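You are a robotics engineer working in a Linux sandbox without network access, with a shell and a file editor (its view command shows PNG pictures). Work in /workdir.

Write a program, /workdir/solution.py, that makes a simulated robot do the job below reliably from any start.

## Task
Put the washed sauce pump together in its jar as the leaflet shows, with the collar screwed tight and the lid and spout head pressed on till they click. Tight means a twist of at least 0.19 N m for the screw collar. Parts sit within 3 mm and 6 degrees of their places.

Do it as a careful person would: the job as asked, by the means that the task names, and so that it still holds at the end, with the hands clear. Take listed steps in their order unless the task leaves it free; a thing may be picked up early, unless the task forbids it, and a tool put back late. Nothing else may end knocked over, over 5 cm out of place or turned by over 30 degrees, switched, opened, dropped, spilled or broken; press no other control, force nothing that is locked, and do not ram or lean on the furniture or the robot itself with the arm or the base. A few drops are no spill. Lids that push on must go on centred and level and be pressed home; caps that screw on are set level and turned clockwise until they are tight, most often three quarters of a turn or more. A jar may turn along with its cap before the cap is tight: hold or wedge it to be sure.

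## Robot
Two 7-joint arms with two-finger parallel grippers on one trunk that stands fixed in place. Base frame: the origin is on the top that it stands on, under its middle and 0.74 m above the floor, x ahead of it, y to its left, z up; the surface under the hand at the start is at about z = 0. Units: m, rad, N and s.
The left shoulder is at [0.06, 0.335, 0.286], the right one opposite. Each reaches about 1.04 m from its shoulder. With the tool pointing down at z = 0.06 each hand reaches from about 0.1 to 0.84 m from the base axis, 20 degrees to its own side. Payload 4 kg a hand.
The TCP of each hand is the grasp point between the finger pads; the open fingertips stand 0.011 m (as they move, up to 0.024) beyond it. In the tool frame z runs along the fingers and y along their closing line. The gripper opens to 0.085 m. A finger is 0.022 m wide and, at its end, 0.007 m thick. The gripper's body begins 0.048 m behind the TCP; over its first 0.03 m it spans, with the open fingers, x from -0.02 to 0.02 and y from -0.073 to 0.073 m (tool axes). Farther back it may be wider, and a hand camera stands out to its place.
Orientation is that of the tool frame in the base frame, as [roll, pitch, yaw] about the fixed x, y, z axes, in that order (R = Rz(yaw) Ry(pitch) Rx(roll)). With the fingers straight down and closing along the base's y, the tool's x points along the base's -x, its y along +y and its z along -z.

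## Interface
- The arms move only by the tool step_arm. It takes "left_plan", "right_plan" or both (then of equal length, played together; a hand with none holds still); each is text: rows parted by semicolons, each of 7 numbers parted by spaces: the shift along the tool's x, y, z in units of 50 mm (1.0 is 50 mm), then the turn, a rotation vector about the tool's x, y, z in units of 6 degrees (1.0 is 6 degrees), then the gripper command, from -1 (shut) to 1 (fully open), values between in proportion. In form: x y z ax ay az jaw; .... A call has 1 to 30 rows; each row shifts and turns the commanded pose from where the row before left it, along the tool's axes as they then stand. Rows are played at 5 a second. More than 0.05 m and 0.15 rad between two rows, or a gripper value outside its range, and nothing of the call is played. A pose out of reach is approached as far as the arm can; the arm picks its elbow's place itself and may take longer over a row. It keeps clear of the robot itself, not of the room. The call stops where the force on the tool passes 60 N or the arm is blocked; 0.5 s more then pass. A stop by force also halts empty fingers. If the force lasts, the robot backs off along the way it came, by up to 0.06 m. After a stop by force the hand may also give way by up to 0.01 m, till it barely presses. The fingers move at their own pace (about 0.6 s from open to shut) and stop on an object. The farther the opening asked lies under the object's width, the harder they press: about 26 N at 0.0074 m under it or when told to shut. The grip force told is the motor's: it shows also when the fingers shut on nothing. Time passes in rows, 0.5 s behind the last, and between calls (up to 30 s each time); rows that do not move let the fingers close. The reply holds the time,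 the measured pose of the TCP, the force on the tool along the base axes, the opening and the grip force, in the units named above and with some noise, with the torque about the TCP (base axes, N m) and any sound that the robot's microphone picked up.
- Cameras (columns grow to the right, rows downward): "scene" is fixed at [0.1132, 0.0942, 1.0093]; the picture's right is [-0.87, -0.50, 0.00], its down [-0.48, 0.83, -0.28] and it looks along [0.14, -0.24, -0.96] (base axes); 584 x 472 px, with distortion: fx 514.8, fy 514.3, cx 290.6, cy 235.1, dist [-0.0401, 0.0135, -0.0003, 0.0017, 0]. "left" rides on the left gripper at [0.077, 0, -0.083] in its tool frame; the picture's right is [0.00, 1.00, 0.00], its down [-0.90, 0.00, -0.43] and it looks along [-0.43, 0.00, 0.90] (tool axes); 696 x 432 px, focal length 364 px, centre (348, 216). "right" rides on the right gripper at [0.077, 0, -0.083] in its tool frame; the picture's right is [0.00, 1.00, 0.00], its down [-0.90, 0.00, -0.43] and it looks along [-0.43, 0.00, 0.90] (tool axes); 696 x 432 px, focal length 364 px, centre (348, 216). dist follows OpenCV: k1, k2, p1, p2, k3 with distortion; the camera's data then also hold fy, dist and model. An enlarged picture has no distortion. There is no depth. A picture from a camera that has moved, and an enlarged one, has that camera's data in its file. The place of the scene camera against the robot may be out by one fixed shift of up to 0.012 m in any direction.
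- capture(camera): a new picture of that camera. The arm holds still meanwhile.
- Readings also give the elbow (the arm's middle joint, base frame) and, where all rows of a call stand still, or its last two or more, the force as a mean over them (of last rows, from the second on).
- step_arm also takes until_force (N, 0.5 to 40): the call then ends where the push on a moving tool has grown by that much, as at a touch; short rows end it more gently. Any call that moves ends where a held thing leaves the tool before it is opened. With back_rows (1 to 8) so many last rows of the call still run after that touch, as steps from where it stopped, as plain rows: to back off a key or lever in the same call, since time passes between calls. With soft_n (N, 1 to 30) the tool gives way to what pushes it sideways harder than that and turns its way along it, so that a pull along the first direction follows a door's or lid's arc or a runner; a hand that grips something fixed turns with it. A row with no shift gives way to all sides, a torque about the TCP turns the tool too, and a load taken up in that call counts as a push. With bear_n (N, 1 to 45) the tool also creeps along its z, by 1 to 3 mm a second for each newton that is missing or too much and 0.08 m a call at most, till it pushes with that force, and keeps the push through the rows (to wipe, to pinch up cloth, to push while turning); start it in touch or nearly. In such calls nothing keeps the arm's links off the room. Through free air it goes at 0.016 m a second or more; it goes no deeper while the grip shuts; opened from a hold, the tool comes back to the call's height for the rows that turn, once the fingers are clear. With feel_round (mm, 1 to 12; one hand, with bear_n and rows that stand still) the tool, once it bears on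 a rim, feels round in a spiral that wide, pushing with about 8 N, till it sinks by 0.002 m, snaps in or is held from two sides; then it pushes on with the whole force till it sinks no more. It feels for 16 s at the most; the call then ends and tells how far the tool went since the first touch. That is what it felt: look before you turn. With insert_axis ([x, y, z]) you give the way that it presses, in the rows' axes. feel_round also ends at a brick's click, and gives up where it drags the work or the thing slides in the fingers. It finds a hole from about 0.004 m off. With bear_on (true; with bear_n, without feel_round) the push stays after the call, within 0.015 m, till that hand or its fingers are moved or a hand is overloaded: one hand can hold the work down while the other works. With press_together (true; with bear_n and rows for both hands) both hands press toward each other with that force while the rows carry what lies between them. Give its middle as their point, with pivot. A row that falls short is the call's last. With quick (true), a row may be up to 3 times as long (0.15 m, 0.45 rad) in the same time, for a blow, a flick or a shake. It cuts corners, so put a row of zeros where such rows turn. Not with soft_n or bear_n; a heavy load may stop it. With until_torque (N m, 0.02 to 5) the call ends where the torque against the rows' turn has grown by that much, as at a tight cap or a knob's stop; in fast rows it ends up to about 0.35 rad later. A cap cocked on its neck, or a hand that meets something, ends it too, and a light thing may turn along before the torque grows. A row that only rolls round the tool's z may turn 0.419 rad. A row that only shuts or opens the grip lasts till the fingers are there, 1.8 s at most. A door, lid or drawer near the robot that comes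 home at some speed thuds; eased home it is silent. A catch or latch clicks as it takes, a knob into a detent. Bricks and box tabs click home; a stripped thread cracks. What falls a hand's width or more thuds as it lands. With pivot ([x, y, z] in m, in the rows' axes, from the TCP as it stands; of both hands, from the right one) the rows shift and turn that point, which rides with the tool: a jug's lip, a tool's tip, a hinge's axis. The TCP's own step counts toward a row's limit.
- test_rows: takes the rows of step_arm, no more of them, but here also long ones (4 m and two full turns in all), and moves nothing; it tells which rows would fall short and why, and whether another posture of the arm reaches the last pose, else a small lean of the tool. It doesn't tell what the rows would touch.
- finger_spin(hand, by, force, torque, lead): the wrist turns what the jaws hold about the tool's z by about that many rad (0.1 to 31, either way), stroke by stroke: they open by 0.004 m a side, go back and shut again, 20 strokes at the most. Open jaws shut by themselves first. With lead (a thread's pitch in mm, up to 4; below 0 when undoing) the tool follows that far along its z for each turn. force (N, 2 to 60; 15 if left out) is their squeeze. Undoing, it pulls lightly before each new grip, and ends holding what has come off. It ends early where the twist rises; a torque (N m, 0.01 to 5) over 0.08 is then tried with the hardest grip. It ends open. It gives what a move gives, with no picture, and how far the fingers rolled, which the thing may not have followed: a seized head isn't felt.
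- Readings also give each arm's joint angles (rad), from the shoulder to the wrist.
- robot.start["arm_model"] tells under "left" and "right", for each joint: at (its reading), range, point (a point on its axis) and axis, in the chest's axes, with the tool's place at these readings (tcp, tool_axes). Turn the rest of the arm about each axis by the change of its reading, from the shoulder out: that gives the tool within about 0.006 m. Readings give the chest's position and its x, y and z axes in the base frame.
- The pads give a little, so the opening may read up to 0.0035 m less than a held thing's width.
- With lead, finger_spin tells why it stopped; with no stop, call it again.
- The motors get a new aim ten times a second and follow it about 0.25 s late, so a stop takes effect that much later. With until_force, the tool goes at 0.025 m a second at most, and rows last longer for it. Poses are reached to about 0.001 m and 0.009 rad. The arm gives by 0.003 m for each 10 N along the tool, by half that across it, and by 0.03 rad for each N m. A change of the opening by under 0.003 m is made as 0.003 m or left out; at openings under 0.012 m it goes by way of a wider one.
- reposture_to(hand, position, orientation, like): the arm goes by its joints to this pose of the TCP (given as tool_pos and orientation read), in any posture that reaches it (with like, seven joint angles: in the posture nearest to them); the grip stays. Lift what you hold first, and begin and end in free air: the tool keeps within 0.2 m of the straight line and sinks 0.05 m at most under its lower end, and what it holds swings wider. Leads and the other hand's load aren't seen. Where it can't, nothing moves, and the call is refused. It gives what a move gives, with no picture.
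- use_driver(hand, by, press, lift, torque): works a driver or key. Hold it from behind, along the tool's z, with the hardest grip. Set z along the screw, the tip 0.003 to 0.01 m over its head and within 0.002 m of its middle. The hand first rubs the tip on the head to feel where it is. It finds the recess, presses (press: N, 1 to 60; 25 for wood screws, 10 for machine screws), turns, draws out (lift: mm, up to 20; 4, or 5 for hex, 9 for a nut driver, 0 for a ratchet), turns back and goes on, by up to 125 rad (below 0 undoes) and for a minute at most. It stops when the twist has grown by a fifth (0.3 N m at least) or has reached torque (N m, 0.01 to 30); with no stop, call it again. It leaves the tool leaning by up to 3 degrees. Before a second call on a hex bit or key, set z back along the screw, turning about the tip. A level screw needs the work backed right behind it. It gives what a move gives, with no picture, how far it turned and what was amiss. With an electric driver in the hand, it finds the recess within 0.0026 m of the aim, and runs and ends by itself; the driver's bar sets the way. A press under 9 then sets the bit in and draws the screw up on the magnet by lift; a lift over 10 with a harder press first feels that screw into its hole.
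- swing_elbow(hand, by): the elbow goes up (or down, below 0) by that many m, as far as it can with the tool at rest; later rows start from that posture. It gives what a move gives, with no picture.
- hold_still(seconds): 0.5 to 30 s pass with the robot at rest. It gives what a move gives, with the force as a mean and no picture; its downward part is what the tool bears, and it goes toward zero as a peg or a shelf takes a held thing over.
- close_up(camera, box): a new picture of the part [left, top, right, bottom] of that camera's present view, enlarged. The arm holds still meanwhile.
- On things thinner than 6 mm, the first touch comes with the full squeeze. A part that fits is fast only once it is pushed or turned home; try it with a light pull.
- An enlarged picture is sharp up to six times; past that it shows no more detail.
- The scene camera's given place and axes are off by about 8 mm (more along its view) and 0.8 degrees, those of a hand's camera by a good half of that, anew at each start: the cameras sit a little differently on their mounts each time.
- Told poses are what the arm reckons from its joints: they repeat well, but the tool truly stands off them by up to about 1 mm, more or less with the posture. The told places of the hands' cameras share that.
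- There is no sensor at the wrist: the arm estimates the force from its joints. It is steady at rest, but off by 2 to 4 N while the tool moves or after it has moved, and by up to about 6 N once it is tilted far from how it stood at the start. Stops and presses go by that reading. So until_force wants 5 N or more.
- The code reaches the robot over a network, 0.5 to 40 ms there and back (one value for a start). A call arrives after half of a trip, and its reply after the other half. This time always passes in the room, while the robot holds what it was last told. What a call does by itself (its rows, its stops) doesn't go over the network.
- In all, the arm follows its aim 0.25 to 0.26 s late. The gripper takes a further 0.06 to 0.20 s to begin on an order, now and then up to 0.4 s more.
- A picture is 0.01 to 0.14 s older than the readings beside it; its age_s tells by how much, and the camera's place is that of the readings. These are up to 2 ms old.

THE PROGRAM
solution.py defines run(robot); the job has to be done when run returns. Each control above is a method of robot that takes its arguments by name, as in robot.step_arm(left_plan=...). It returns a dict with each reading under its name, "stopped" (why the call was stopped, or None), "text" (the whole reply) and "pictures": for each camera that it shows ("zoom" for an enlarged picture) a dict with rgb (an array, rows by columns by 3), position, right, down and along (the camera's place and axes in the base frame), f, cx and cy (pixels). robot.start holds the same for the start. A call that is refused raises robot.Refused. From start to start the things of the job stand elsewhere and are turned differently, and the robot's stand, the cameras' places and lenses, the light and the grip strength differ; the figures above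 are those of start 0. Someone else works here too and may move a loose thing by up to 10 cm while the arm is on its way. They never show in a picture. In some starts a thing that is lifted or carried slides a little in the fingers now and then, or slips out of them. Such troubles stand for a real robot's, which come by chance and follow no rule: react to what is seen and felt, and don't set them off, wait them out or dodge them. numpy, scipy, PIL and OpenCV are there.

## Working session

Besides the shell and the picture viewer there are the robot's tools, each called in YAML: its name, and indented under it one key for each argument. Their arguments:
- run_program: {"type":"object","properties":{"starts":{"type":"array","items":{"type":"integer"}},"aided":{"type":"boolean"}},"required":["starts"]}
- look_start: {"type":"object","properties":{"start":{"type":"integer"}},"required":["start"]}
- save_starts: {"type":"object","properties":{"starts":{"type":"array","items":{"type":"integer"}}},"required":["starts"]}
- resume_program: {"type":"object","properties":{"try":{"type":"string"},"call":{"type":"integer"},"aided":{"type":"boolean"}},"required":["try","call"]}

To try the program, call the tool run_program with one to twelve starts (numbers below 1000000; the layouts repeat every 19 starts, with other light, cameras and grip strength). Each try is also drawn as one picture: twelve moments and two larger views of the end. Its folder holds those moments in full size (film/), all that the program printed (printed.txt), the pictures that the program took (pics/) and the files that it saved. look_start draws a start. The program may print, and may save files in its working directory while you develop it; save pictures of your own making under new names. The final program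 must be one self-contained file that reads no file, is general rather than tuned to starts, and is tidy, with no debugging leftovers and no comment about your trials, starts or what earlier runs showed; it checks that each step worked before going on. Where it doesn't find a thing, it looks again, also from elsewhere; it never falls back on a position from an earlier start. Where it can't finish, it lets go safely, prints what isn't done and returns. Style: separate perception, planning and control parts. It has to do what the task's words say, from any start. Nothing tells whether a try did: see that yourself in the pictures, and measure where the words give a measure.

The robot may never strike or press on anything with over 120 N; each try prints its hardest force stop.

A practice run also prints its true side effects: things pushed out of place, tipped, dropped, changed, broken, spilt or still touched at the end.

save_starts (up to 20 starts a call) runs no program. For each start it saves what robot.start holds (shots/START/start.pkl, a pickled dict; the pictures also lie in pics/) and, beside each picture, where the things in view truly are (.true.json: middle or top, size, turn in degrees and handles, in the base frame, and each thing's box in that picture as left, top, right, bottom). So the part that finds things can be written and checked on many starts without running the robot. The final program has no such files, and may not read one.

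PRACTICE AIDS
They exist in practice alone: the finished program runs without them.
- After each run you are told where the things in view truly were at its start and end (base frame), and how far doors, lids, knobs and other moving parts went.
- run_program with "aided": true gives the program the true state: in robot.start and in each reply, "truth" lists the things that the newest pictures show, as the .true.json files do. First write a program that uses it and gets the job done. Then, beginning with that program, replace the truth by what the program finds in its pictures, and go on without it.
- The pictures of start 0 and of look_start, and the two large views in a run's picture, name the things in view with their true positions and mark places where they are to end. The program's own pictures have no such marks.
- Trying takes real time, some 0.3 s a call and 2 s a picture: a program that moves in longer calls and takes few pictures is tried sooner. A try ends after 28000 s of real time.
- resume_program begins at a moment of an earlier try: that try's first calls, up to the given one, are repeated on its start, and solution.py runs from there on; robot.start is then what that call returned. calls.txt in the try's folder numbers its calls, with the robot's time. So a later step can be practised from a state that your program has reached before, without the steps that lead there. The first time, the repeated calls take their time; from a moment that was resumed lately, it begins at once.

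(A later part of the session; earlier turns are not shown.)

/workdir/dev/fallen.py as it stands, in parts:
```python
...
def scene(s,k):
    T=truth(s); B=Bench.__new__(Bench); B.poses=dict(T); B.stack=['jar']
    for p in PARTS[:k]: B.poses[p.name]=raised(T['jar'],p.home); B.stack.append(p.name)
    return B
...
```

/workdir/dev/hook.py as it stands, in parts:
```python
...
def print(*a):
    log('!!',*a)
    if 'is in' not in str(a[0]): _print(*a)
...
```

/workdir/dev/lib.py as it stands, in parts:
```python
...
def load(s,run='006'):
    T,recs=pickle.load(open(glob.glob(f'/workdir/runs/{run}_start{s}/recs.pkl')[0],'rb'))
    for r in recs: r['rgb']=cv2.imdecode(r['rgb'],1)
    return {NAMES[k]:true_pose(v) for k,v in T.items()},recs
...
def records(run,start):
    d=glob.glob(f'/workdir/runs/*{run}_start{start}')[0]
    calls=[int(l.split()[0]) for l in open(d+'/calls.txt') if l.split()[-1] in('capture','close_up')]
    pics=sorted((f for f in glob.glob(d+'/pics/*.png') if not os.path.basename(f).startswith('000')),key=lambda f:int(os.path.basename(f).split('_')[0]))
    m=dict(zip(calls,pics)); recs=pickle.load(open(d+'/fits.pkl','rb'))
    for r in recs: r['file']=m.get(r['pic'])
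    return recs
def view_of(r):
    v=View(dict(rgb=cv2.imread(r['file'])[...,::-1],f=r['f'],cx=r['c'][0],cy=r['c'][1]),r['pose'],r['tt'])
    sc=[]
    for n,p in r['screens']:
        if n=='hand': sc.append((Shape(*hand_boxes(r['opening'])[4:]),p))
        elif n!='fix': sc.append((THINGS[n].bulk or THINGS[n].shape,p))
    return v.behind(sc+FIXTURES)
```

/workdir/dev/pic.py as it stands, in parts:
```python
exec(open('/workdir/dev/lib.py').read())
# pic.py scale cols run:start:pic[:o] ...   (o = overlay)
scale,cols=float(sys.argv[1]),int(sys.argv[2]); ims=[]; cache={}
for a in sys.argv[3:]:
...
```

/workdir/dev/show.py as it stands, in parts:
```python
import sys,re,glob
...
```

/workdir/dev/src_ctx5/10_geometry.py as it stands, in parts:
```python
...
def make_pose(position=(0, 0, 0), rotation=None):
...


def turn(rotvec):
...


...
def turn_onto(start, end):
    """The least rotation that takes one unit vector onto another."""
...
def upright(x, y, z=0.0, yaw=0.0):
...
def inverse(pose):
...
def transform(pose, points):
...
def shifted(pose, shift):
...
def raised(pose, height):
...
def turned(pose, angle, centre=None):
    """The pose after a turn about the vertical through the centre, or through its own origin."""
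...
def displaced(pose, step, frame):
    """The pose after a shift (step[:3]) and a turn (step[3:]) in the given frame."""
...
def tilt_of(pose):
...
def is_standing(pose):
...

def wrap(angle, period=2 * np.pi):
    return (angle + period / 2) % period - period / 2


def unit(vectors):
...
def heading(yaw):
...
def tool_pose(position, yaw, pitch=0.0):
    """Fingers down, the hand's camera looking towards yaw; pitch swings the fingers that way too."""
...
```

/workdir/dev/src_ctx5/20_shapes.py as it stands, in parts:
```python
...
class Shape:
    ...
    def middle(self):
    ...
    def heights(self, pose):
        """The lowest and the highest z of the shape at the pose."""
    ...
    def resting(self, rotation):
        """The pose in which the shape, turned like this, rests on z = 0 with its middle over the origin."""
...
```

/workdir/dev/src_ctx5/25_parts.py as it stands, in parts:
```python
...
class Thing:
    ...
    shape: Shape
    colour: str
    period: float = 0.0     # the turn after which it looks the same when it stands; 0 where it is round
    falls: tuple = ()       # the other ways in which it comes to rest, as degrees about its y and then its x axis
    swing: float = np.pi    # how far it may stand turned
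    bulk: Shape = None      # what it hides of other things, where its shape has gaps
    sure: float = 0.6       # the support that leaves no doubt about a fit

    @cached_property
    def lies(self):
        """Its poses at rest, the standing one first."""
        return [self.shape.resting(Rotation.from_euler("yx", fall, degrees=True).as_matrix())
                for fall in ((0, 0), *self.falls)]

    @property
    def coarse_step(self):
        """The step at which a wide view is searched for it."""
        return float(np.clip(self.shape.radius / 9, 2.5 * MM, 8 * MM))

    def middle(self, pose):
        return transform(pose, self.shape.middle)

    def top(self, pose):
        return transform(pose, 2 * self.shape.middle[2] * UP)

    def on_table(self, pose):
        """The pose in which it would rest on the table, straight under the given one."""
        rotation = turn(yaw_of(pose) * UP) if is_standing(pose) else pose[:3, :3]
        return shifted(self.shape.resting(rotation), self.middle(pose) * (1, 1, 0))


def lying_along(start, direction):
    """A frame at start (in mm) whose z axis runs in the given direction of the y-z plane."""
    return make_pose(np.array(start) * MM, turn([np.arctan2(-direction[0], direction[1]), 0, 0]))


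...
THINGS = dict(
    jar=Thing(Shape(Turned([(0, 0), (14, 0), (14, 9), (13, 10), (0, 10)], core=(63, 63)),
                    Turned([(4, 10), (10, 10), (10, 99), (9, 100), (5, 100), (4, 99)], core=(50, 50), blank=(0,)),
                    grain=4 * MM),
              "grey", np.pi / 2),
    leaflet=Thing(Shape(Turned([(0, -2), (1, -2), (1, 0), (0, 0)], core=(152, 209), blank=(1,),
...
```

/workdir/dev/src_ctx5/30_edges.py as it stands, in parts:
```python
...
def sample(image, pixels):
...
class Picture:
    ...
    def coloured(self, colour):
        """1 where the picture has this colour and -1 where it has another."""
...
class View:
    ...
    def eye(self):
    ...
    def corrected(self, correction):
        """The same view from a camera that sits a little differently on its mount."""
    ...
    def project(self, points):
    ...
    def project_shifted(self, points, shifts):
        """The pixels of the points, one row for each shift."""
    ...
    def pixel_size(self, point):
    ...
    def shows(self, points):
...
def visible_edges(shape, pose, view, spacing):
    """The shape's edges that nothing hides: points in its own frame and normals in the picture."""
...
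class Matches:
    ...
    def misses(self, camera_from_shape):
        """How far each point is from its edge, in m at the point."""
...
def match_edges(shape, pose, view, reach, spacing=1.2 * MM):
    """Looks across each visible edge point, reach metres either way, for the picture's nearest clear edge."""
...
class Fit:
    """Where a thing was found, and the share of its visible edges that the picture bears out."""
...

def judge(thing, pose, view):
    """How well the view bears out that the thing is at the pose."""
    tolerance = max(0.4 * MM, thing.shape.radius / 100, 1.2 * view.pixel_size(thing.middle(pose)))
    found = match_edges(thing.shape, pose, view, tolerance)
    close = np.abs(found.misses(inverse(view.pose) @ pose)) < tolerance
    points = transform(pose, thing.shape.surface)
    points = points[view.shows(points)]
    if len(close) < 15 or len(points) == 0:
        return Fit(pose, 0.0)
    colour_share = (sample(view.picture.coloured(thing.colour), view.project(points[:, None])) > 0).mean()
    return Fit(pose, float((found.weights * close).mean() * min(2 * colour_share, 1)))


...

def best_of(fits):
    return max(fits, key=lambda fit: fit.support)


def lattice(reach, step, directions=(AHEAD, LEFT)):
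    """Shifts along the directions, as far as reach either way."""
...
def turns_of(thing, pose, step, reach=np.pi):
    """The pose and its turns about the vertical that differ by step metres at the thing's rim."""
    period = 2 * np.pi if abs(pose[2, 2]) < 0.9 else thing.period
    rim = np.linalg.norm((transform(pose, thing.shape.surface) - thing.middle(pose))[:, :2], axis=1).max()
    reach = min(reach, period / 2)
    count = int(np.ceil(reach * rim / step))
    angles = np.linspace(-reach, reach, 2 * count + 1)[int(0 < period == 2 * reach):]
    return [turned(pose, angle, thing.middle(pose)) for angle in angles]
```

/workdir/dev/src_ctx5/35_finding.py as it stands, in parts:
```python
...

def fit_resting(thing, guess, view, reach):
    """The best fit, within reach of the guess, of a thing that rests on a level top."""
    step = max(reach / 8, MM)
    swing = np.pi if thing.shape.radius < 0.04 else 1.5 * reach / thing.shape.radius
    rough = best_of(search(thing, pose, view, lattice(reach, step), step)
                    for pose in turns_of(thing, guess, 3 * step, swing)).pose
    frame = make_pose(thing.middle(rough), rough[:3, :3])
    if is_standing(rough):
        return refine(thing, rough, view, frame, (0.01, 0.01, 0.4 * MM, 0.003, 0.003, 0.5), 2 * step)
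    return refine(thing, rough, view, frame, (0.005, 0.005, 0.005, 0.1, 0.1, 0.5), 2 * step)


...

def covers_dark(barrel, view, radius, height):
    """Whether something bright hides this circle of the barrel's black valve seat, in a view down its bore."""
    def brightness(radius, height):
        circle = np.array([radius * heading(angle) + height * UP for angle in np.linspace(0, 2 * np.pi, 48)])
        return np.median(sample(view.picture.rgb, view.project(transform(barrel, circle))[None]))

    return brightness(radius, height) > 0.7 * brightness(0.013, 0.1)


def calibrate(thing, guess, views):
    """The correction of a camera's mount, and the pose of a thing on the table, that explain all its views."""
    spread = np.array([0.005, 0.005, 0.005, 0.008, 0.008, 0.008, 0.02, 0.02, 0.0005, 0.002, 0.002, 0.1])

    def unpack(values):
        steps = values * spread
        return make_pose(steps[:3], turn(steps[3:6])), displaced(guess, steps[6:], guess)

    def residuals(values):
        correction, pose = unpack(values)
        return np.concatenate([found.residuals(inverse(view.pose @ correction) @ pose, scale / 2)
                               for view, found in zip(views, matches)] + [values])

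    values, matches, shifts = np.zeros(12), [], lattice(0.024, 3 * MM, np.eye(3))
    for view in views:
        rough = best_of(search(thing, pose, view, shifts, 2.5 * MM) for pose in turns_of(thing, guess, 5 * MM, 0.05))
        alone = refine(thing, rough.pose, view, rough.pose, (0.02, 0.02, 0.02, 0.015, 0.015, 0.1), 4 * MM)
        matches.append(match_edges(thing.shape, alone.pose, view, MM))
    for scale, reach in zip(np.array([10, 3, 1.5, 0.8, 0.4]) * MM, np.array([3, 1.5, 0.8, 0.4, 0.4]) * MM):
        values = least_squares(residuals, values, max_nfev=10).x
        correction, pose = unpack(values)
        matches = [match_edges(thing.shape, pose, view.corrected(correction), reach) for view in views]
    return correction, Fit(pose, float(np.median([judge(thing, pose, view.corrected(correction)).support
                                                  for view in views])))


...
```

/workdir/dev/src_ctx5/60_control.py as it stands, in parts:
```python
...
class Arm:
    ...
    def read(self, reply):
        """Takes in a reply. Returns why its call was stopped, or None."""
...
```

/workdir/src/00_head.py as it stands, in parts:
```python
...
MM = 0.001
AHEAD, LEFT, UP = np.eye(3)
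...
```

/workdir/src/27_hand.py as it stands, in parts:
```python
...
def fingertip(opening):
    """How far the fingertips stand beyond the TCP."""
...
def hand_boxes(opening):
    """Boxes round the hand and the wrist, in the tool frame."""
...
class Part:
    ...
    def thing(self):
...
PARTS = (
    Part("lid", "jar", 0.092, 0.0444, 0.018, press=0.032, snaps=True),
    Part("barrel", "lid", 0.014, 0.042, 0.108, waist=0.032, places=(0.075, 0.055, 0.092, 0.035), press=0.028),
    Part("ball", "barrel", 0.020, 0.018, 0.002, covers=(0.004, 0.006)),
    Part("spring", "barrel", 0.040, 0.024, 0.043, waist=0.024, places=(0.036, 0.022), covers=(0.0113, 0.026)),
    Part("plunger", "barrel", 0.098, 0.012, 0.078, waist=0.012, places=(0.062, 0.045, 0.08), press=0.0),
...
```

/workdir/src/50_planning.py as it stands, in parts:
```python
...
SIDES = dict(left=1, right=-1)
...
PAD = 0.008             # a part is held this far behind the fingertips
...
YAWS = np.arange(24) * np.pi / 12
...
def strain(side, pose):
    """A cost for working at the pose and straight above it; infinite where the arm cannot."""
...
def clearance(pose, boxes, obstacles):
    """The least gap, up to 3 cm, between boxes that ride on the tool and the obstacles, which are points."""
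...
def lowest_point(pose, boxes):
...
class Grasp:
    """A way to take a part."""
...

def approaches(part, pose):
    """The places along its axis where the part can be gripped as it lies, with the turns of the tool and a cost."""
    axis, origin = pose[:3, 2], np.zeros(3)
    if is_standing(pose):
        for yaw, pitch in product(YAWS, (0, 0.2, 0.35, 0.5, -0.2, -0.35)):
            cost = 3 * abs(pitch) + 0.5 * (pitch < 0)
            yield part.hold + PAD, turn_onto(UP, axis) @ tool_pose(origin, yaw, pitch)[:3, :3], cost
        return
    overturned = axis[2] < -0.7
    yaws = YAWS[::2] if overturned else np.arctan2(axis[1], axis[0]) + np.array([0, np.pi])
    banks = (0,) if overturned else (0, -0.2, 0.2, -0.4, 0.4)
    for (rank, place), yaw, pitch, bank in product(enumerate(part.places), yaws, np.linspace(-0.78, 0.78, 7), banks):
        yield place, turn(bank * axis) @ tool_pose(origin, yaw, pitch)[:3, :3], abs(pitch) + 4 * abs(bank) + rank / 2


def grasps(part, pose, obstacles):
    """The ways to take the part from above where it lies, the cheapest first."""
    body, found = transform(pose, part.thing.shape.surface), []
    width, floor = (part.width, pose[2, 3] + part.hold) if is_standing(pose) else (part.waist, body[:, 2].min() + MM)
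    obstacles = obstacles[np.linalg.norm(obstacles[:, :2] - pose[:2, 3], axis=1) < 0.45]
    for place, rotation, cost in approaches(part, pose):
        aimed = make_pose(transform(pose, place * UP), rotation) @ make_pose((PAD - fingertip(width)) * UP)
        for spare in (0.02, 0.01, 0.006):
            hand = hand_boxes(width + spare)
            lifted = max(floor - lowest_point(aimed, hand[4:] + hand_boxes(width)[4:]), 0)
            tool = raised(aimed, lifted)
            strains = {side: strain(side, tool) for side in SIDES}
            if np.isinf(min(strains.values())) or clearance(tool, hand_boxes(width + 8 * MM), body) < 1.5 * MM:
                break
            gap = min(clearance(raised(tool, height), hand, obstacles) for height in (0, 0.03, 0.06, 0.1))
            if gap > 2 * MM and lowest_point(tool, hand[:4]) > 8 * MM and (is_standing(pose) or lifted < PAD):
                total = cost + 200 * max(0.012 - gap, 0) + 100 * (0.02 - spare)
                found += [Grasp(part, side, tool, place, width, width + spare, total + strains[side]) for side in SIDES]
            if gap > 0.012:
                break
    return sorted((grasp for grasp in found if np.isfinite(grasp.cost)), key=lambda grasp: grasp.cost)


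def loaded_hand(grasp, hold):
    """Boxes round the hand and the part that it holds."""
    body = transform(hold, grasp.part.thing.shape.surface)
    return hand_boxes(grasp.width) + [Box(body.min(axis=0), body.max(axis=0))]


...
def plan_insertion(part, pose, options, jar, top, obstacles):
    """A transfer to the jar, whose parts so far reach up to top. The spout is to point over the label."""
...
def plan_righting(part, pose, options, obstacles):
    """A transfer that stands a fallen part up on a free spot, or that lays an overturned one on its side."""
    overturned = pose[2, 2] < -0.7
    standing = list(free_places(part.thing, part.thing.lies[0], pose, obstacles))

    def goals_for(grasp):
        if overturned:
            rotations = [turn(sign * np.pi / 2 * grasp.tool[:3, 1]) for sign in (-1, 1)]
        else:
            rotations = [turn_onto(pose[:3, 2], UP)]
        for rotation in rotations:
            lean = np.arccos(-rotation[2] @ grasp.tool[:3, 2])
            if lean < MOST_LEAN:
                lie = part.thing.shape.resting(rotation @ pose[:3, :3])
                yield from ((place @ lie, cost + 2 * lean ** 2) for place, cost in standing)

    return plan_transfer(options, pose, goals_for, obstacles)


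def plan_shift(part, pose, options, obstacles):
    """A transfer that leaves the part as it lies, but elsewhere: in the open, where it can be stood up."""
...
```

```bash
cd /workdir && export OMP_NUM_THREADS=1 && python3 - <<'E'
p='src/50_planning.py'; s=open(p).read()
a=s.index("def grasps(part, pose, obstacles):"); b=s.index("def loaded_hand(")
new='''def grasps(part, pose, obstacles):
    """The ways to take the part from above where it lies, the cheapest first."""
    body, found = transform(pose, part.thing.shape.surface), []
    width, floor = (part.width, pose[2, 3] + part.hold) if is_standing(pose) else (part.waist, body[:, 2].min() + MM)
    obstacles = obstacles[np.linalg.norm(obstacles[:, :2] - pose[:2, 3], axis=1) < 0.45]
    for place, rotation, cost in approaches(part, pose):
        centre, upward = transform(pose, place * UP), unit(UP - rotation[2, 1] * rotation[:, 1])
        aimed = make_pose(centre, rotation) @ make_pose((PAD - fingertip(width)) * UP)
        bite = np.abs(upward @ rotation) @ (0.011, 0, PAD)
        for spare in (0.02, 0.01, 0.006):
            hand = hand_boxes(width + spare)
            retreat = max(floor - lowest_point(aimed, hand[4:] + hand_boxes(width)[4:]), 0) / upward[2]
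            tool = shifted(aimed, retreat * upward)
            strains = {side: strain(side, tool) for side in SIDES}
            if np.isinf(min(strains.values())) or clearance(tool, hand_boxes(width + 8 * MM), body) < 1.5 * MM:
                break
            gap = min(clearance(raised(tool, height), hand, obstacles) for height in (0, 0.03, 0.06, 0.1))
            if gap > 1.5 * MM and lowest_point(tool, hand[:4]) > 8 * MM and bite - retreat > 2.5 * MM:
                total = cost + 200 * max(0.012 - gap, 0) + 100 * (0.02 - spare)
                found += [Grasp(part, side, tool, place, width, width + spare, total + strains[side]) for side in SIDES]
                if gap > 0.012:
                    break
    return sorted((grasp for grasp in found if np.isfinite(grasp.cost)), key=lambda grasp: grasp.cost)


'''
open(p,'w').write(s[:a]+new+s[b:])
E
cat > dev/t22.py <<'E'
from fallen import *
cases=pickle.load(open('dev/cases.pkl','rb'))
def desc(t): 
    return f"p{np.round(t[:3,3],3)} z{np.round(t[:3,2],2)} x{np.round(t[:3,0],2)}"
for i in map(int,sys.argv[1:]):
    s,k,pose=cases[i]; part=PARTS[k]; B=scene(s,k); ob=B.obstacles(part.name); print('##',i,part.name)
    for _ in range(4):
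        G=grasps(part,pose,ob); print('  at',np.round(part.thing.middle(pose),3),np.round(pose[:3,2],2),len(G),'grasps; steep',sum(-g.tool[:3,2]@pose[:3,2]>0.45 for g in G))
        if is_standing(pose): plan=plan_insertion(part,pose,G,B.poses['jar'],B.top,ob); c='I'
        else: plan=plan_righting(part,pose,G,ob); c='R'
        if not plan: plan=plan_shift(part,pose,G,ob); c='S'
        if not plan: break
        print('   ',c,plan[0].side,desc(plan[0].tool),'->',desc(plan[1]))
        if c=='I': break
        pose=plan[1]@inverse(plan[0].tool)@pose; pose=part.thing.on_table(pose)
E
python3 dev/t22.py 208 312 293 252 216 344 361 97
```

```text
## 208 spring
  at [ 0.31  -0.174  0.012] [-1.    0.04  0.  ] 0 grasps; steep 0
## 312 plunger
  at [ 0.307 -0.121  0.01 ] [-0.99  0.1  -0.08] 11 grasps; steep 5
    R left p[ 0.263 -0.121  0.029] z[ 0.71  0.08 -0.7 ] x[ 0.7  -0.2   0.69] -> p[0.223 0.005 0.09 ] z[-0.75 -0.17 -0.64] x[ 0.63  0.14 -0.77]
  at [0.2   0.    0.048] [0. 0. 1.] 216 grasps; steep 216
    I left p[0.2   0.    0.103] z[ 0.  0. -1.] x[ 0.26 -0.97  0.  ] -> p[0.457 0.086 0.201] z[ 0.  0. -1.] x[ 0.78 -0.63  0.  ]
## 293 ring
  at [0.432 0.095 0.014] [ 0.03 -1.    0.  ] 0 grasps; steep 0
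## 252 ball
  at [ 0.307 -0.203  0.009] [0. 0. 1.] 0 grasps; steep 0
## 216 bush
  at [ 0.393 -0.374  0.009] [-0.  0. -1.] 36 grasps; steep 0
    R right p[ 0.393 -0.364  0.025] z[-0.   -0.7  -0.71] x[ 0.    0.71 -0.7 ] -> p[ 0.546 -0.352  0.031] z[ 0.62 -0.36 -0.7 ] x[ 0.61 -0.35  0.71]
  at [ 0.56 -0.36  0.02] [ 0.87 -0.5  -0.  ] 31 grasps; steep 1
    R right p[ 0.566 -0.371  0.036] z[-0.26  0.54 -0.8 ] x[ 0.85 -0.27 -0.46] -> p[ 0.493 -0.105  0.021] z[ 0.34 -0.8  -0.5 ] x[ 0.19 -0.46  0.87]
  at [ 0.5   -0.12   0.009] [0. 0. 1.] 203 grasps; steep 203
    I right p[ 0.5   -0.12   0.028] z[ 0.  0. -1.] x[0.87 0.5  0.  ] -> p[ 0.282 -0.002  0.217] z[ 0.  0. -1.] x[0.49 0.87 0.  ]
## 344 spout
  at [0.316 0.379 0.016] [-0.  0. -1.] 35 grasps; steep 0
    R left p[0.286 0.385 0.035] z[-0.35 -0.61 -0.71] x[ 0.36  0.62 -0.7 ] -> p[0.512 0.527 0.03 ] z[ 0.71 -0.   -0.7 ] x[ 0.7  -0.    0.71]
  at [0.531 0.498 0.039] [ 1. -0.  0.] 21 grasps; steep 0
    S left p[0.513 0.527 0.033] z[ 0.26 -0.   -0.97] x[-0.97  0.   -0.26] -> p[0.474 0.481 0.033] z[-0.13 -0.22 -0.97] x[ 0.48  0.84 -0.26]
  at [0.44  0.48  0.039] [-0.5  -0.87  0.  ] 13 grasps; steep 0
    S left p[0.473 0.479 0.032] z[-0.25 -0.43 -0.87] x[ 0.43  0.75 -0.5 ] -> p[0.439 0.387 0.032] z[-0.43  0.25 -0.87] x[ 0.75 -0.43 -0.5 ]
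  at [0.44  0.42  0.039] [-0.87  0.5   0.  ] 12 grasps; steep 0
    S left p[0.439 0.387 0.032] z[-0.43  0.25 -0.87] x[ 0.75 -0.43 -0.5 ] -> p[0.473 0.479 0.032] z[-0.25 -0.43 -0.87] x[ 0.43  0.75 -0.5 ]
## 361 plunger
  at [ 0.223 -0.101  0.01 ] [-0.94  0.32 -0.08] 130 grasps; steep 0
    S right p[ 0.214 -0.097  0.028] z[-0.24  0.08 -0.97] x[ 0.91 -0.31 -0.26] -> p[ 0.431 -0.177  0.028] z[-0.24  0.08 -0.97] x[ 0.91 -0.31 -0.26]
  at [ 0.44 -0.18  0.01] [-0.94  0.32 -0.08] 121 grasps; steep 7
    R left p[ 0.4   -0.161  0.029] z[ 0.61 -0.37 -0.7 ] x[ 0.71 -0.11  0.69] -> p[ 0.478 -0.129  0.09 ] z[ 0.71  0.29 -0.64] x[-0.59 -0.25 -0.77]
  at [ 0.5   -0.12   0.048] [0. 0. 1.] 192 grasps; steep 192
    I right p[ 0.5   -0.12   0.103] z[ 0.  0. -1.] x[0.87 0.5  0.  ] -> p[0.373 0.006 0.201] z[ 0.  0. -1.] x[0.66 0.75 0.  ]
## 97 spout
  at [0.417 0.171 0.016] [-0. -0. -1.] 168 grasps; steep 0
    R left p[0.428 0.145 0.035] z[-0.35 -0.61 -0.71] x[ 0.36  0.62 -0.7 ] -> p[0.568 0.23  0.03 ] z[ 0.62 -0.36 -0.7 ] x[ 0.61 -0.35  0.71]
  at [0.595 0.24  0.046] [ 0.87 -0.5  -0.  ] 30 grasps; steep 0
    S left p[0.57  0.232 0.033] z[ 0.13 -0.29 -0.95] x[-0.86  0.44 -0.25] -> p[0.585 0.308 0.033] z[-0.13  0.29 -0.95] x[ 0.86 -0.44 -0.25]
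  at [0.56  0.3   0.046] [-0.87  0.5   0.  ] 3 grasps; steep 0
    S left p[0.585 0.308 0.033] z[-0.13  0.29 -0.95] x[ 0.86 -0.44 -0.25] -> p[0.585 0.368 0.033] z[-0.13  0.29 -0.95] x[ 0.86 -0.44 -0.25]
  at [0.56  0.36  0.046] [-0.87  0.5   0.  ] 6 grasps; steep 0
    S left p[0.585 0.368 0.033] z[-0.13  0.29 -0.95] x[ 0.86 -0.44 -0.25] -> p[0.585 0.308 0.033] z[-0.13  0.29 -0.95] x[ 0.86 -0.44 -0.25]
```

```bash
cd /workdir && export OMP_NUM_THREADS=1 && python3 - <<'E'
p='src/50_planning.py'; s=open(p).read()
a=s.index("def approaches("); b=s.index("def loaded_hand(")
new='''def approaches(part, pose):
    """Ways to come at the part as it lies: the place along its axis, its width there, the tool's turn and a cost."""
    def rotation(yaw, pitch):
        return tool_pose(np.zeros(3), yaw, pitch)[:3, :3]

    axis, steep = pose[:3, 2], np.linspace(-0.78, 0.78, 7)
    if is_standing(pose):
        for yaw, pitch in product(YAWS, (0, 0.2, 0.35, 0.5, 0.7, -0.2, -0.35, -0.6)):
            cost = 3 * abs(pitch) + 0.5 * (pitch < 0)
            yield part.hold + PAD, part.width, turn_onto(UP, axis) @ rotation(yaw, pitch), cost
    elif is_overturned(pose):
        for place, yaw, pitch in product(part.places, YAWS[::2], steep):
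            yield place, part.waist, turn_onto(-UP, axis) @ rotation(yaw, pitch), abs(pitch)
    else:
        along, length = np.arctan2(axis[1], axis[0]), 2 * part.thing.shape.middle[2]
        for yaw, pitch in product((along, along + np.pi), steep):
            for (rank, place), bank in product(enumerate(part.places), (0, -0.2, 0.2, -0.4, 0.4)):
                yield place, part.waist, turn(bank * axis) @ rotation(yaw, pitch), abs(pitch) + 4 * abs(bank) + rank / 2
            if length < 0.06:
                by_the_ends = turn_onto(heading(along), axis) @ rotation(yaw + np.pi / 2, pitch)
                yield length / 2, length, by_the_ends, abs(pitch) + 4


def grasps(part, pose, obstacles):
    """The ways to take the part from above where it lies, the cheapest first."""
    body, found = transform(pose, part.thing.shape.surface), []
    floor = pose[2, 3] + part.hold if is_standing(pose) else body[:, 2].min() + MM
    obstacles = obstacles[np.linalg.norm(obstacles[:, :2] - pose[:2, 3], axis=1) < 0.45]
    for place, width, rotation, cost in approaches(part, pose):
        aimed = make_pose(transform(pose, place * UP), rotation) @ make_pose((PAD - fingertip(width)) * UP)
        upward = unit(UP - rotation[2, 1] * rotation[:, 1])
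        bite = np.abs(upward @ rotation) @ (0.011, 0, PAD)
        for spare in (0.02, 0.01, 0.006):
            hand = hand_boxes(width + spare)
            retreat = max(floor - lowest_point(aimed, hand[4:] + hand_boxes(width)[4:]), 0) / upward[2]
            tool = shifted(aimed, retreat * upward)
            strains = {side: strain(side, tool) for side in SIDES}
            if np.isinf(min(strains.values())) or clearance(tool, hand_boxes(width + 8 * MM), body) < 1.5 * MM:
                break
            gap = min(clearance(raised(tool, height), hand, obstacles) for height in (0, 0.03, 0.06, 0.1))
            if gap > 1.5 * MM and lowest_point(tool, hand[:4]) > 8 * MM and bite - retreat > 2.5 * MM:
                total = cost + 200 * max(0.012 - gap, 0) + 100 * (0.02 - spare)
                found += [Grasp(part, side, tool, place, width, width + spare, total + strains[side]) for side in SIDES]
                if gap > 0.012:
                    break
    return sorted((grasp for grasp in found if np.isfinite(grasp.cost)), key=lambda grasp: grasp.cost)


'''
s=s[:a]+new+s[b:]
s=s.replace("    overturned = pose[2, 2] < -0.7\n","").replace("        if overturned:\n","        if is_overturned(pose):\n")
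open(p,'w').write(s)
p='src/10_geometry.py'; s=open(p).read()
s=s.replace("""def wrap(angle""","""def is_overturned(pose):
    return tilt_of(pose) > np.pi - 0.5


def wrap(angle"""); open(p,'w').write(s)
E
cat > dev/t21.py <<'E'
from fallen import *
import collections
cases=pickle.load(open('dev/cases.pkl','rb')); sel=sys.argv[1].split(','); mod=int(sys.argv[2]); rem=int(sys.argv[3])
res=collections.defaultdict(collections.Counter); T=collections.defaultdict(list)
def settle(th,pose):
    c=[upright(*th.middle(pose)[:2],0,y)@lie for lie in th.lies for y in np.radians(np.arange(0,360,2))]
    if th is THINGS['spout']: return min(c,key=lambda p:np.linalg.norm(p[:3,2]-pose[:3,2])+.1*np.linalg.norm(p[:3,1]-pose[:3,1]))
    return th.on_table(pose)
def gap(B,a,b): return cKDTree(transform(B.poses[a],THINGS[a].shape.surface)).query(transform(B.poses[b],THINGS[b].shape.samples))[0].min()
for i,(s,k,pose) in enumerate(cases):
    part=PARTS[k]
    if (part.name not in sel and sel!=['all'] and str(i) not in sel) or i%mod!=rem: continue
    B=scene(s,k); steps=''; t0=time.time(); p0=pose
    for _ in range(6):
        B.poses[part.name]=pose; ob=B.obstacles(part.name); G=grasps(part,pose,ob)
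        if is_standing(pose): plan=plan_insertion(part,pose,G,B.poses['jar'],B.top,ob); c='I'
        else: plan=plan_righting(part,pose,G,ob); c='R'
        if not plan: plan=plan_shift(part,pose,G,ob); c='S'
        if not plan:
            for o in [o for o in PARTS[k+1:] if o.name in B.poses and gap(B,o.name,part.name)<0.04]:
                q=B.poses[o.name]; ob2=B.obstacles(o.name); pl=plan_shift(o,q,grasps(o,q,ob2),ob2)
                if pl: B.poses[o.name]=pl[1]@inverse(pl[0].tool)@q; steps+='N'; break
            else: steps+='x' if G else 'X'; break
            continue
        steps+=c
        if c=='I': break
        pose=settle(part.thing,plan[1]@inverse(plan[0].tool)@pose)
    res[part.name][steps]+=1; T[part.name].append(time.time()-t0)
    if steps[-1]!='I' or len(steps)>4:
        m=part.thing.middle(p0); B.poses[part.name]=p0; near=min((n for n in B.poses if n!=part.name),key=lambda n:gap(B,n,part.name))
        print(i,s,part.name,steps,np.round(m,3),np.round(p0[:3,2],2),near,flush=True)
for n in res: print(n,dict(res[n]),f'{np.mean(T[n]):.1f} {np.max(T[n]):.1f}')
E
(timeout 1500 python3 dev/t21.py all 2 0 > v/o0.txt 2>&1 &  timeout 1500 python3 dev/t21.py all 2 1 > v/o1.txt 2>&1; wait); cat v/o0.txt v/o1.txt
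```

```text
Still running in the background as job /tmp/bash_jobs.1000/a44a9892ad32 (pid 14349).
```

```bash
cd /workdir && export OMP_NUM_THREADS=1 && python3 dev/pic.py 0.7 3 021:39:313:o 021:39:341:o 021:39:396 021:40:727:o 021:40:641:o 021:40:756:o 021:31:534:o 021:31:627:o 021:40:213:o; python3 - <<'E'
exec(open('/workdir/dev/lib.py').read())
for r in records('021',41):
    if r['kind']=='fit_resting' and r['name']=='spring': print(r['pic'],round(r['fit'][1],2),r['truth']['centre'],r['truth']['tilt'],r['fit'][0][:3,3])
E
```

```text
231 0.75 [0.185, -0.278, 0.029] 0 [ 0.1839 -0.2768  0.    ]
239 0.65 [0.185, -0.278, 0.029] 0 [ 0.185  -0.2758  0.    ]
242 0.56 [0.185, -0.278, 0.029] 0 [ 0.1852 -0.277   0.0001]
256 0.0 [0.245, -0.094, 0.044] 0 [ 0.244  -0.0637  0.    ]
260 0.71 [0.245, -0.094, 0.044] 0 [ 0.2431 -0.0915  0.0001]
267 0.7 [0.245, -0.094, 0.044] 0 [ 0.2429 -0.0915  0.    ]
274 0.7 [0.245, -0.094, 0.044] 0 [ 0.2429 -0.0917  0.    ]
281 0.7 [0.245, -0.094, 0.044] 0 [ 0.2429 -0.0919  0.    ]
288 0.71 [0.245, -0.094, 0.044] 0 [ 0.243 -0.092  0.   ]
295 0.69 [0.245, -0.094, 0.044] 0 [ 0.2427 -0.0904  0.    ]
302 0.71 [0.245, -0.094, 0.044] 0 [ 0.2425 -0.0905  0.    ]
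309 0.68 [0.245, -0.094, 0.044] 0 [ 0.2425 -0.0905  0.    ]
316 0.69 [0.245, -0.094, 0.044] 0 [ 0.2422 -0.0906 -0.    ]
323 0.76 [0.245, -0.094, 0.044] 0 [ 0.2441 -0.0905  0.    ]
330 0.67 [0.245, -0.094, 0.044] 0 [ 0.2424 -0.0905  0.    ]
```

View /workdir/v/ov.png

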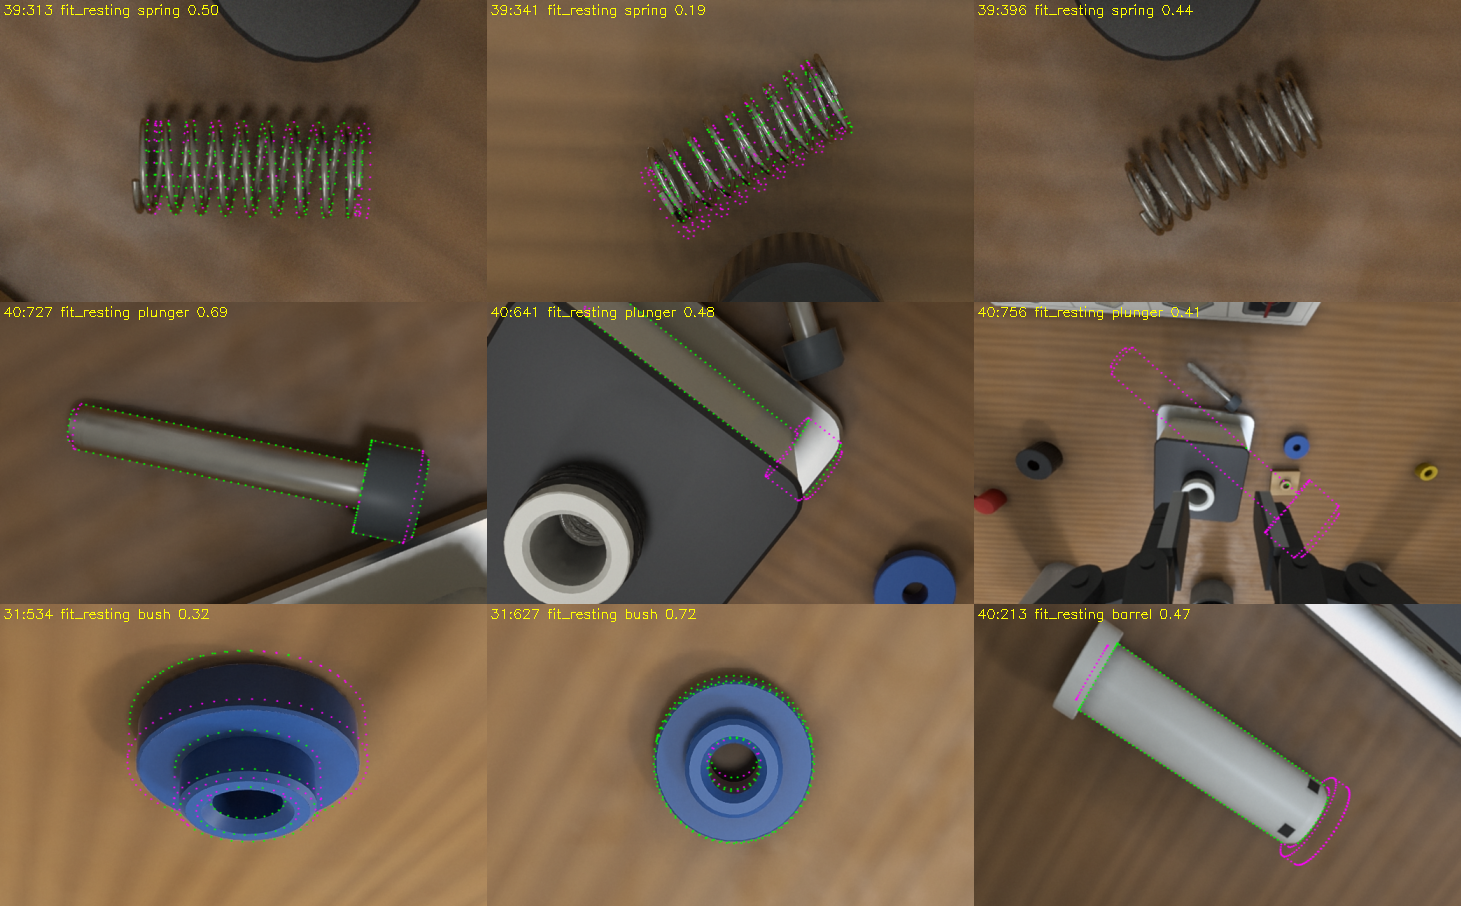

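```bash
cd /workdir && cat v/o0.txt v/o1.txt; grep -h "truly, at the end" -r runs/021_start41/ 2>/dev/null | head -2; ls runs/021_start41; python3 dev/show.py 021 41 spring '.' | sed -n 12,22p | cut -c1-200
```

```text
22 0 ring X [ 0.08  -0.007  0.014] [0.95 0.32 0.  ] jar
154 6 ball X [ 0.297 -0.01   0.009] [0. 0. 1.] jar
calls.txt
film
film.png
fits.pkl
log.txt
pics
printed.txt
solution.py
   F rate plunger - cpu 0.0
   F plan_insertion spring left pitch 0.00/0.00 cost 0.84 open 0.044 to [ 0.2676 -0.0215  0.1603] cpu 0.7
  233 repo r t481.4 p 330.3 -440.1 380.4 F -1.0 3.0 -0.2 Tz -0.120 w 62.0 g 0  spring:185 -278 29 y-121 t0
  234 step l t483.2 p 330.4 439.9 380.1 F 0.4 0.1 -0.8 Tz 0.020 w 44.5 g 0  spring:185 -278 29 y-121 t0
  235 repo l t488.2 p 183.4 -276.6 319.5 F -0.4 0.3 0.4 Tz 0.060 w 43.9 g 0  spring:185 -278 29 y-121 t0
  236 step l t489.6 p 183.5 -277.2 200.3 F -0.7 -0.4 0.3 Tz -0.050 w 44.5 g 0  spring:185 -278 29 y-121 t0
  237 step l t493.5 p 183.9 -276.8 116.6 F 0.9 -0.7 -0.6 Tz -0.060 w 43.9 g 0 {'until_force': 10} spring:185 -278 29 y-121 t0
  238 hold l t494.5 p 183.6 -276.8 117.1 F 0.9 -0.7 -0.6 Tz -0.060 w 43.9 g 0  spring:185 -278 29 y-121 t0
   F fit_resting spring pic 239 sup 0.65 d 1.1 1.0 0.0 err -0.0 2.2 0.0 tilt 0.0/0 cpu 0.2
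  240 step l t497.4 p 184.6 -275.6 67.4 F 1.9 0.5 -0.7 Tz 0.220 w 43.9 g 0 {'until_force': 10} spring:185 -278 29 y-121 t0
  241 hold l t498.4 p 184.5 -275.5 67.6 F 1.5 1.0 -0.5 Tz 0.220 w 43.9 g 0  spring:185 -278 29 y-121 t0
```

```bash
cd /workdir && export OMP_NUM_THREADS=1 && python3 dev/pic.py 1 2 021:41:260:o 021:41:323; sleep 420; cat v/o0.txt v/o1.txt
```

```text
22 0 ring X [ 0.08  -0.007  0.014] [0.95 0.32 0.  ] jar
154 6 ball X [ 0.297 -0.01   0.009] [0. 0. 1.] jar
247 10 barrel X [ 0.107 -0.39   0.019] [0.64 0.76 0.04] bush
```

View /workdir/v/ov.png

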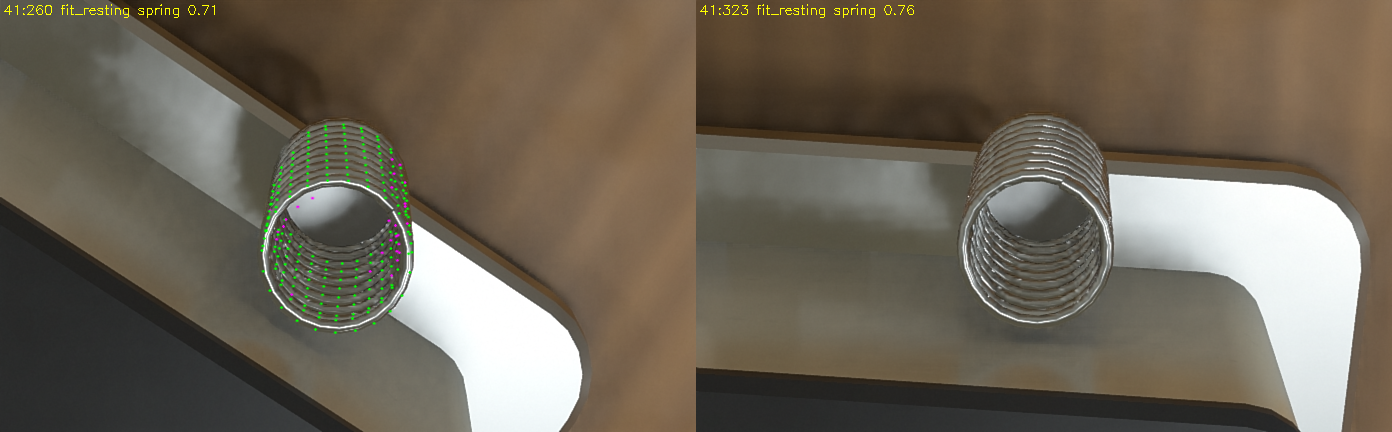

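```bash
cd /workdir && export OMP_NUM_THREADS=1 && cat v/o0.txt v/o1.txt; python3 - <<'E'
p='src/30_edges.py'; s=open(p).read()
a=s.index("def judge("); b=s.index("def best_of(")
new='''def judge(thing, pose, views):
    """How well the views bear out that the thing is at the pose. Edges of all directions have to agree."""
    surface, borne, expected, colours = transform(pose, thing.shape.surface), [], [], []
    for view in views:
        tolerance = max(0.4 * MM, thing.shape.radius / 100, 1.2 * view.pixel_size(thing.middle(pose)))
        found = match_edges(thing.shape, pose, view, tolerance)
        merits = found.weights * (np.abs(found.misses(inverse(view.pose) @ pose)) < tolerance)
        shown = surface[view.shows(surface)]
        if len(merits) >= 15 and len(shown):
            borne.append(np.sqrt(max(np.linalg.det(found.normals.T * merits @ found.normals), 0)))
            expected.append(np.sqrt(np.linalg.det(found.normals.T @ found.normals + np.eye(2))))
            colours.append((sample(view.picture.coloured(thing.colour), view.project(shown[:, None])) > 0).mean())
    return Fit(pose, float(sum(borne) / sum(expected) * min(2 * np.mean(colours), 1)) if borne else 0.0)


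def refine(thing, pose, views, frame, spread, reach):
    """Moves the thing onto edges within reach. Spread tells how free each shift and turn in the frame is."""
    def residuals(values):
        moved = displaced(pose, values * spread, frame)
        return np.concatenate([found.residuals(inverse(found.view.pose) @ moved, scale / 2) for found in matches]
                              + [values])

    spread, step = np.asarray(spread, float), np.zeros(6)
    for scale in np.geomspace(reach, max(reach / 8, 0.3 * MM), 4):
        matches = [match_edges(thing.shape, displaced(pose, step * spread, frame), view, scale) for view in views]
        step = least_squares(residuals, step, max_nfev=8).x
    return judge(thing, displaced(pose, step * spread, frame), views)


def edge_scores(thing, pose, view, shifts, blur):
    """For each shifted copy of the pose, a rough score of its edges that forgives errors of blur metres."""
    points, normals = visible_edges(thing.shape, pose, view, max(2.5 * MM, blur))
    if len(points) < 8:
        return np.zeros(len(shifts))
    level = round(np.log(blur / view.pixel_size(thing.middle(pose))) / np.log(1.3))
    directions = view.picture.directions(1.3 ** max(level, 0))
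    doubled = np.stack([normals[:, 0] ** 2 - normals[:, 1] ** 2, 2 * normals[:, 0] * normals[:, 1]], axis=1)
    found = (sample(directions, view.project_shifted(transform(pose, points), batch)).reshape(len(batch), -1)
             for batch in np.array_split(shifts, len(shifts) // 800 + 1))
    return np.concatenate([rows @ doubled.ravel().astype(np.float32) for rows in found]) / len(points)


def search(thing, pose, views, shifts, blur):
    scores = np.mean([edge_scores(thing, pose, view, shifts, blur) for view in views], axis=0)
    return Fit(shifted(pose, shifts[np.argmax(scores)]), float(scores.max()))


'''
s=s[:a]+new+s[b:]
s=s.replace("period = 2 * np.pi if abs(pose[2, 2]) < 0.9 else thing.period","period = 2 * np.pi if abs(pose[2, 2]) < 0.99 else thing.period")
open(p,'w').write(s)

p='src/35_finding.py'; s=open(p).read()
a=s.index("def fit_resting("); b=s.index("def covers_dark(")
new='''def settle(thing, pose, views, reach):
    """Refines the pose of a thing that may slide, turn and roll, but that keeps its height and its tilt."""
    axis = pose[:3, 2]
    if abs(axis[2]) > 0.7:
        frame, spread = make_pose(thing.middle(pose)), (0.01, 0.01, 0.4 * MM, 0.003, 0.003, 0.5)
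    else:
        frame = upright(*thing.middle(pose), np.arctan2(axis[1], axis[0]))
        spread = (0.01, 0.01, 0.4 * MM, 0.5 * (thing.period > 0), 0.005, 0.2)
    return refine(thing, pose, views, frame, spread, reach)


def fit_resting(thing, guess, view, reach):
    """The best fit, within reach of the guess, of a thing that rests in the same way."""
    step = max(reach / 8, MM)
    swing = np.pi if thing.shape.radius < 0.04 else 1.5 * reach / thing.shape.radius
    rough = best_of(search(thing, pose, [view], lattice(reach, step), step)
                    for pose in turns_of(thing, guess, 3 * step, swing)).pose
    return best_of(settle(thing, pose, [view], 2 * step) for pose in (guess, rough))


def fit_loose(thing, guess, views, reach):
    """The best fit near the guess of a thing that may lie in any way, even on or against another one."""
    step = max(thing.shape.radius / 14, 2 * MM)
    foot = np.append(thing.middle(guess)[:2], thing.shape.heights(guess)[0])
    shifts = (lattice(reach, step)[:, None] + np.outer(np.arange(0, 0.021, step), UP)).reshape(-1, 3) + foot

    def best_in(lies):
        rough = [search(thing, shifted(pose, foot), views, shifts - foot, step)
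                 for lie in lies for pose in turns_of(thing, lie, 3 * step)]
        return best_of(refine(thing, fit.pose, views, make_pose(thing.middle(fit.pose)), 3 * [0.005] + 3 * [0.2],
                              2 * step) for fit in sorted(rough, key=lambda fit: -fit.support)[:8])

    free = best_in(thing.lies)
    if free.support < thing.sure:
        free = best_of([free, best_in(thing.leanings)])
    grounded = settle(thing, thing.on_table(free.pose), views, 2 * MM)
    return grounded if grounded.support > 0.9 * free.support else free


def fit_held(thing, guess, view, pads):
    """The best fit of a thing that may have slid down or swung between the pads, whose frame is given."""
    slides = np.outer(np.arange(-4, 21) * MM, -guess[:3, 2])
    swung = [displaced(guess, (0, 0, 0, 0, angle, 0), pads) for angle in np.linspace(-0.2, 0.2, 17)]
    rough = best_of(search(thing, pose, [view], slides, MM) for pose in swung).pose
    return best_of(refine(thing, pose, [view], pads, (0.7 * MM, 0.5 * MM, 5 * MM, 0.01, 0.05, 0.03), 2 * MM)
                   for pose in (guess, rough))


def fit_threaded(thing, guess, view, rise):
    """The best fit of a thing that stands on the upright axis of the guess, up to rise above it."""
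    angles = np.linspace(-0.3, 0.3, 13) if thing.period else [0]
    poses = [raised(turned(guess, angle), height) for angle in angles for height in np.arange(0, rise, 2 * MM)]
    rough = best_of(search(thing, pose, [view], lattice(MM, MM), MM) for pose in poses).pose
    spread = (0.5 * MM, 0.5 * MM, 5 * MM, 0.02, 0.02, 0.2)
    return refine(thing, rough, [view], make_pose(thing.top(rough)), spread, 2 * MM)


'''
s=s[:a]+new+s[b:]
s=s.replace("search(thing, pose, view, shifts, 2.5 * MM)","search(thing, pose, [view], shifts, 2.5 * MM)").replace("alone = refine(thing, rough.pose, view,","alone = refine(thing, rough.pose, [view],")
s=s.replace("judge(thing, pose, view.corrected(correction))","judge(thing, pose, [view.corrected(correction)])")
open(p,'w').write(s)

p='src/25_parts.py'; s=open(p).read()
a=s.index("    def on_table("); b=s.index("def lying_along(")
s=s[:a]+'''    def on_table(self, pose):
        """The pose in which it would come to rest on the table, straight under the given one."""
        axis = pose[:3, 2]
        tilt = min(map(tilt_of, self.lies), key=lambda tilt: abs(tilt - tilt_of(pose)))
        rotation = turn((tilt - tilt_of(pose)) * unit(np.cross(UP, axis))) @ pose[:3, :3]
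        return shifted(self.shape.resting(rotation), self.middle(pose) * (1, 1, 0))


'''+s[b:]
s=s.replace('''    @property
    def coarse_step''','''    @cached_property
    def leanings(self):
        """Its poses with all the tilts that it can have when something props it up."""
        step = np.clip(0.015 / self.shape.radius, 0.2, 0.4)
        most = np.pi if len(self.lies) > 1 else 0.7
        spins = np.arange(0, self.period, max(2 * step, self.period / 6)) if self.period else [0]
        return [self.shape.resting(turn(tilt * LEFT) @ turn(spin * UP))
                for tilt in np.arange(step, most, step) for spin in spins]

    @property
    def coarse_step''')
open(p,'w').write(s)
E
cat > dev/t23.py <<'E'
from lib import *
import collections
# replays single-view fits
def complete(run,start):
    d=glob.glob(f'/workdir/runs/*{run}_start{start}')[0]
    return len([l for l in open(d+'/calls.txt') if l.split()[-1] in('capture','close_up')])==len([f for f in glob.glob(d+'/pics/*.png') if not os.path.basename(f).startswith('000')])
if __name__=='__main__':
  D=collections.defaultdict(list)
  for f in sorted(glob.glob('runs/0[12]*/fits.pkl')):
    run,start=f.split('/')[1].split('_start')
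    if run<'018' or not complete(run,start): continue
    for r in records(run,start):
        if r['kind'] not in('fit_resting','fit_held','fit_threaded') or not r['truth']: continue
        th=THINGS[r['name']]; v=view_of(r)
        fit=globals()[r['kind']](th,r['guess'],v,*r['extra']); e=(th.middle(fit.pose)-r['truth']['centre'])*1e3
        lying=r['truth']['tilt']>30 and r['name']!='ball'; good=np.linalg.norm(e[:2])<5 and abs(e[2])<6 and (r['name']=='ball' or abs(np.degrees(tilt_of(fit.pose))-r['truth']['tilt'])<10)
        D[(r['name'],r['kind'][4:],'lying' if lying else '',bool(good))].append((fit.support,r['fit'][1],np.linalg.norm(e[:2]),f'{run}:{start}:{r["pic"]}'))
  for k in sorted(D):
    v=sorted(D[k]); a=np.array([x[:3] for x in v])
    if k[3]: print(f'{k[0]:8s}{k[1]:9s}{k[2]:6s} n {len(v):3d} sup {a[0,0]:.2f} {np.percentile(a[:,0],10):.2f} {np.median(a[:,0]):.2f} (old {a[:,1].min():.2f} {np.median(a[:,1]):.2f}) xy {np.sqrt((a[:,2]**2).mean()):.1f} low {v[0][3]}')
    elif a[-1,0]>0.2: print(f'   FALSE {k[0]} {k[1]} {k[2]} n {len(v)}',' '.join(f'{x[0]:.2f}({x[1]:.2f})@{x[3]}' for x in v[::-1][:3]))
E
timeout 570 python3 dev/t23.py
```

```text
22 0 ring X [ 0.08  -0.007  0.014] [0.95 0.32 0.  ] jar
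154 6 ball X [ 0.297 -0.01   0.009] [0. 0. 1.] jar
444 17 spout SSSRI [0.269 0.363 0.013] [-0.11 -0.99  0.  ] jar
247 10 barrel X [ 0.107 -0.39   0.019] [0.64 0.76 0.04] bush
barrel {'SRI': 11, 'RI': 36, 'X': 1} 5.2 11.6
ball {'I': 27, 'NI': 1} 1.8 7.0
spring {'RI': 31, 'SRI': 7} 4.9 10.5
plunger {'SRI': 16, 'RI': 22} 7.0 45.8
bush {'RI': 6, 'SRI': 3, 'RRI': 5, 'RSRI': 4} 4.6 6.9
collar {'RI': 6, 'RRI': 9, 'RSRI': 2, 'SRI': 2} 5.4 9.8
ring {'RI': 13, 'SRI': 5} 3.7 6.5
spout {'RRI': 2, 'RI': 8, 'RSRI': 6, 'SRI': 2, 'SSRI': 1} 5.6 13.7
lid {'I': 9} 1.1 2.0[ WARN:0@184.562] global loadsave.cpp:275 findDecoder imread_(''): can't open/read file: check file path/integrity
Traceback (most recent call last):
  File "/workdir/dev/t23.py", line 14, in <module>
    th=THINGS[r['name']]; v=view_of(r)
                            ~~~~~~~^^^
  File "/workdir/dev/lib.py", line 44, in view_of
    v=View(dict(rgb=cv2.imread(r['file'])[...,::-1],f=r['f'],cx=r['c'][0],cy=r['c'][1]),r['pose'],r['tt'])
                    ~~~~~~~~~~~~~~~~~~~~~^^^^^^^^^^
TypeError: 'NoneType' object is not subscriptable
```

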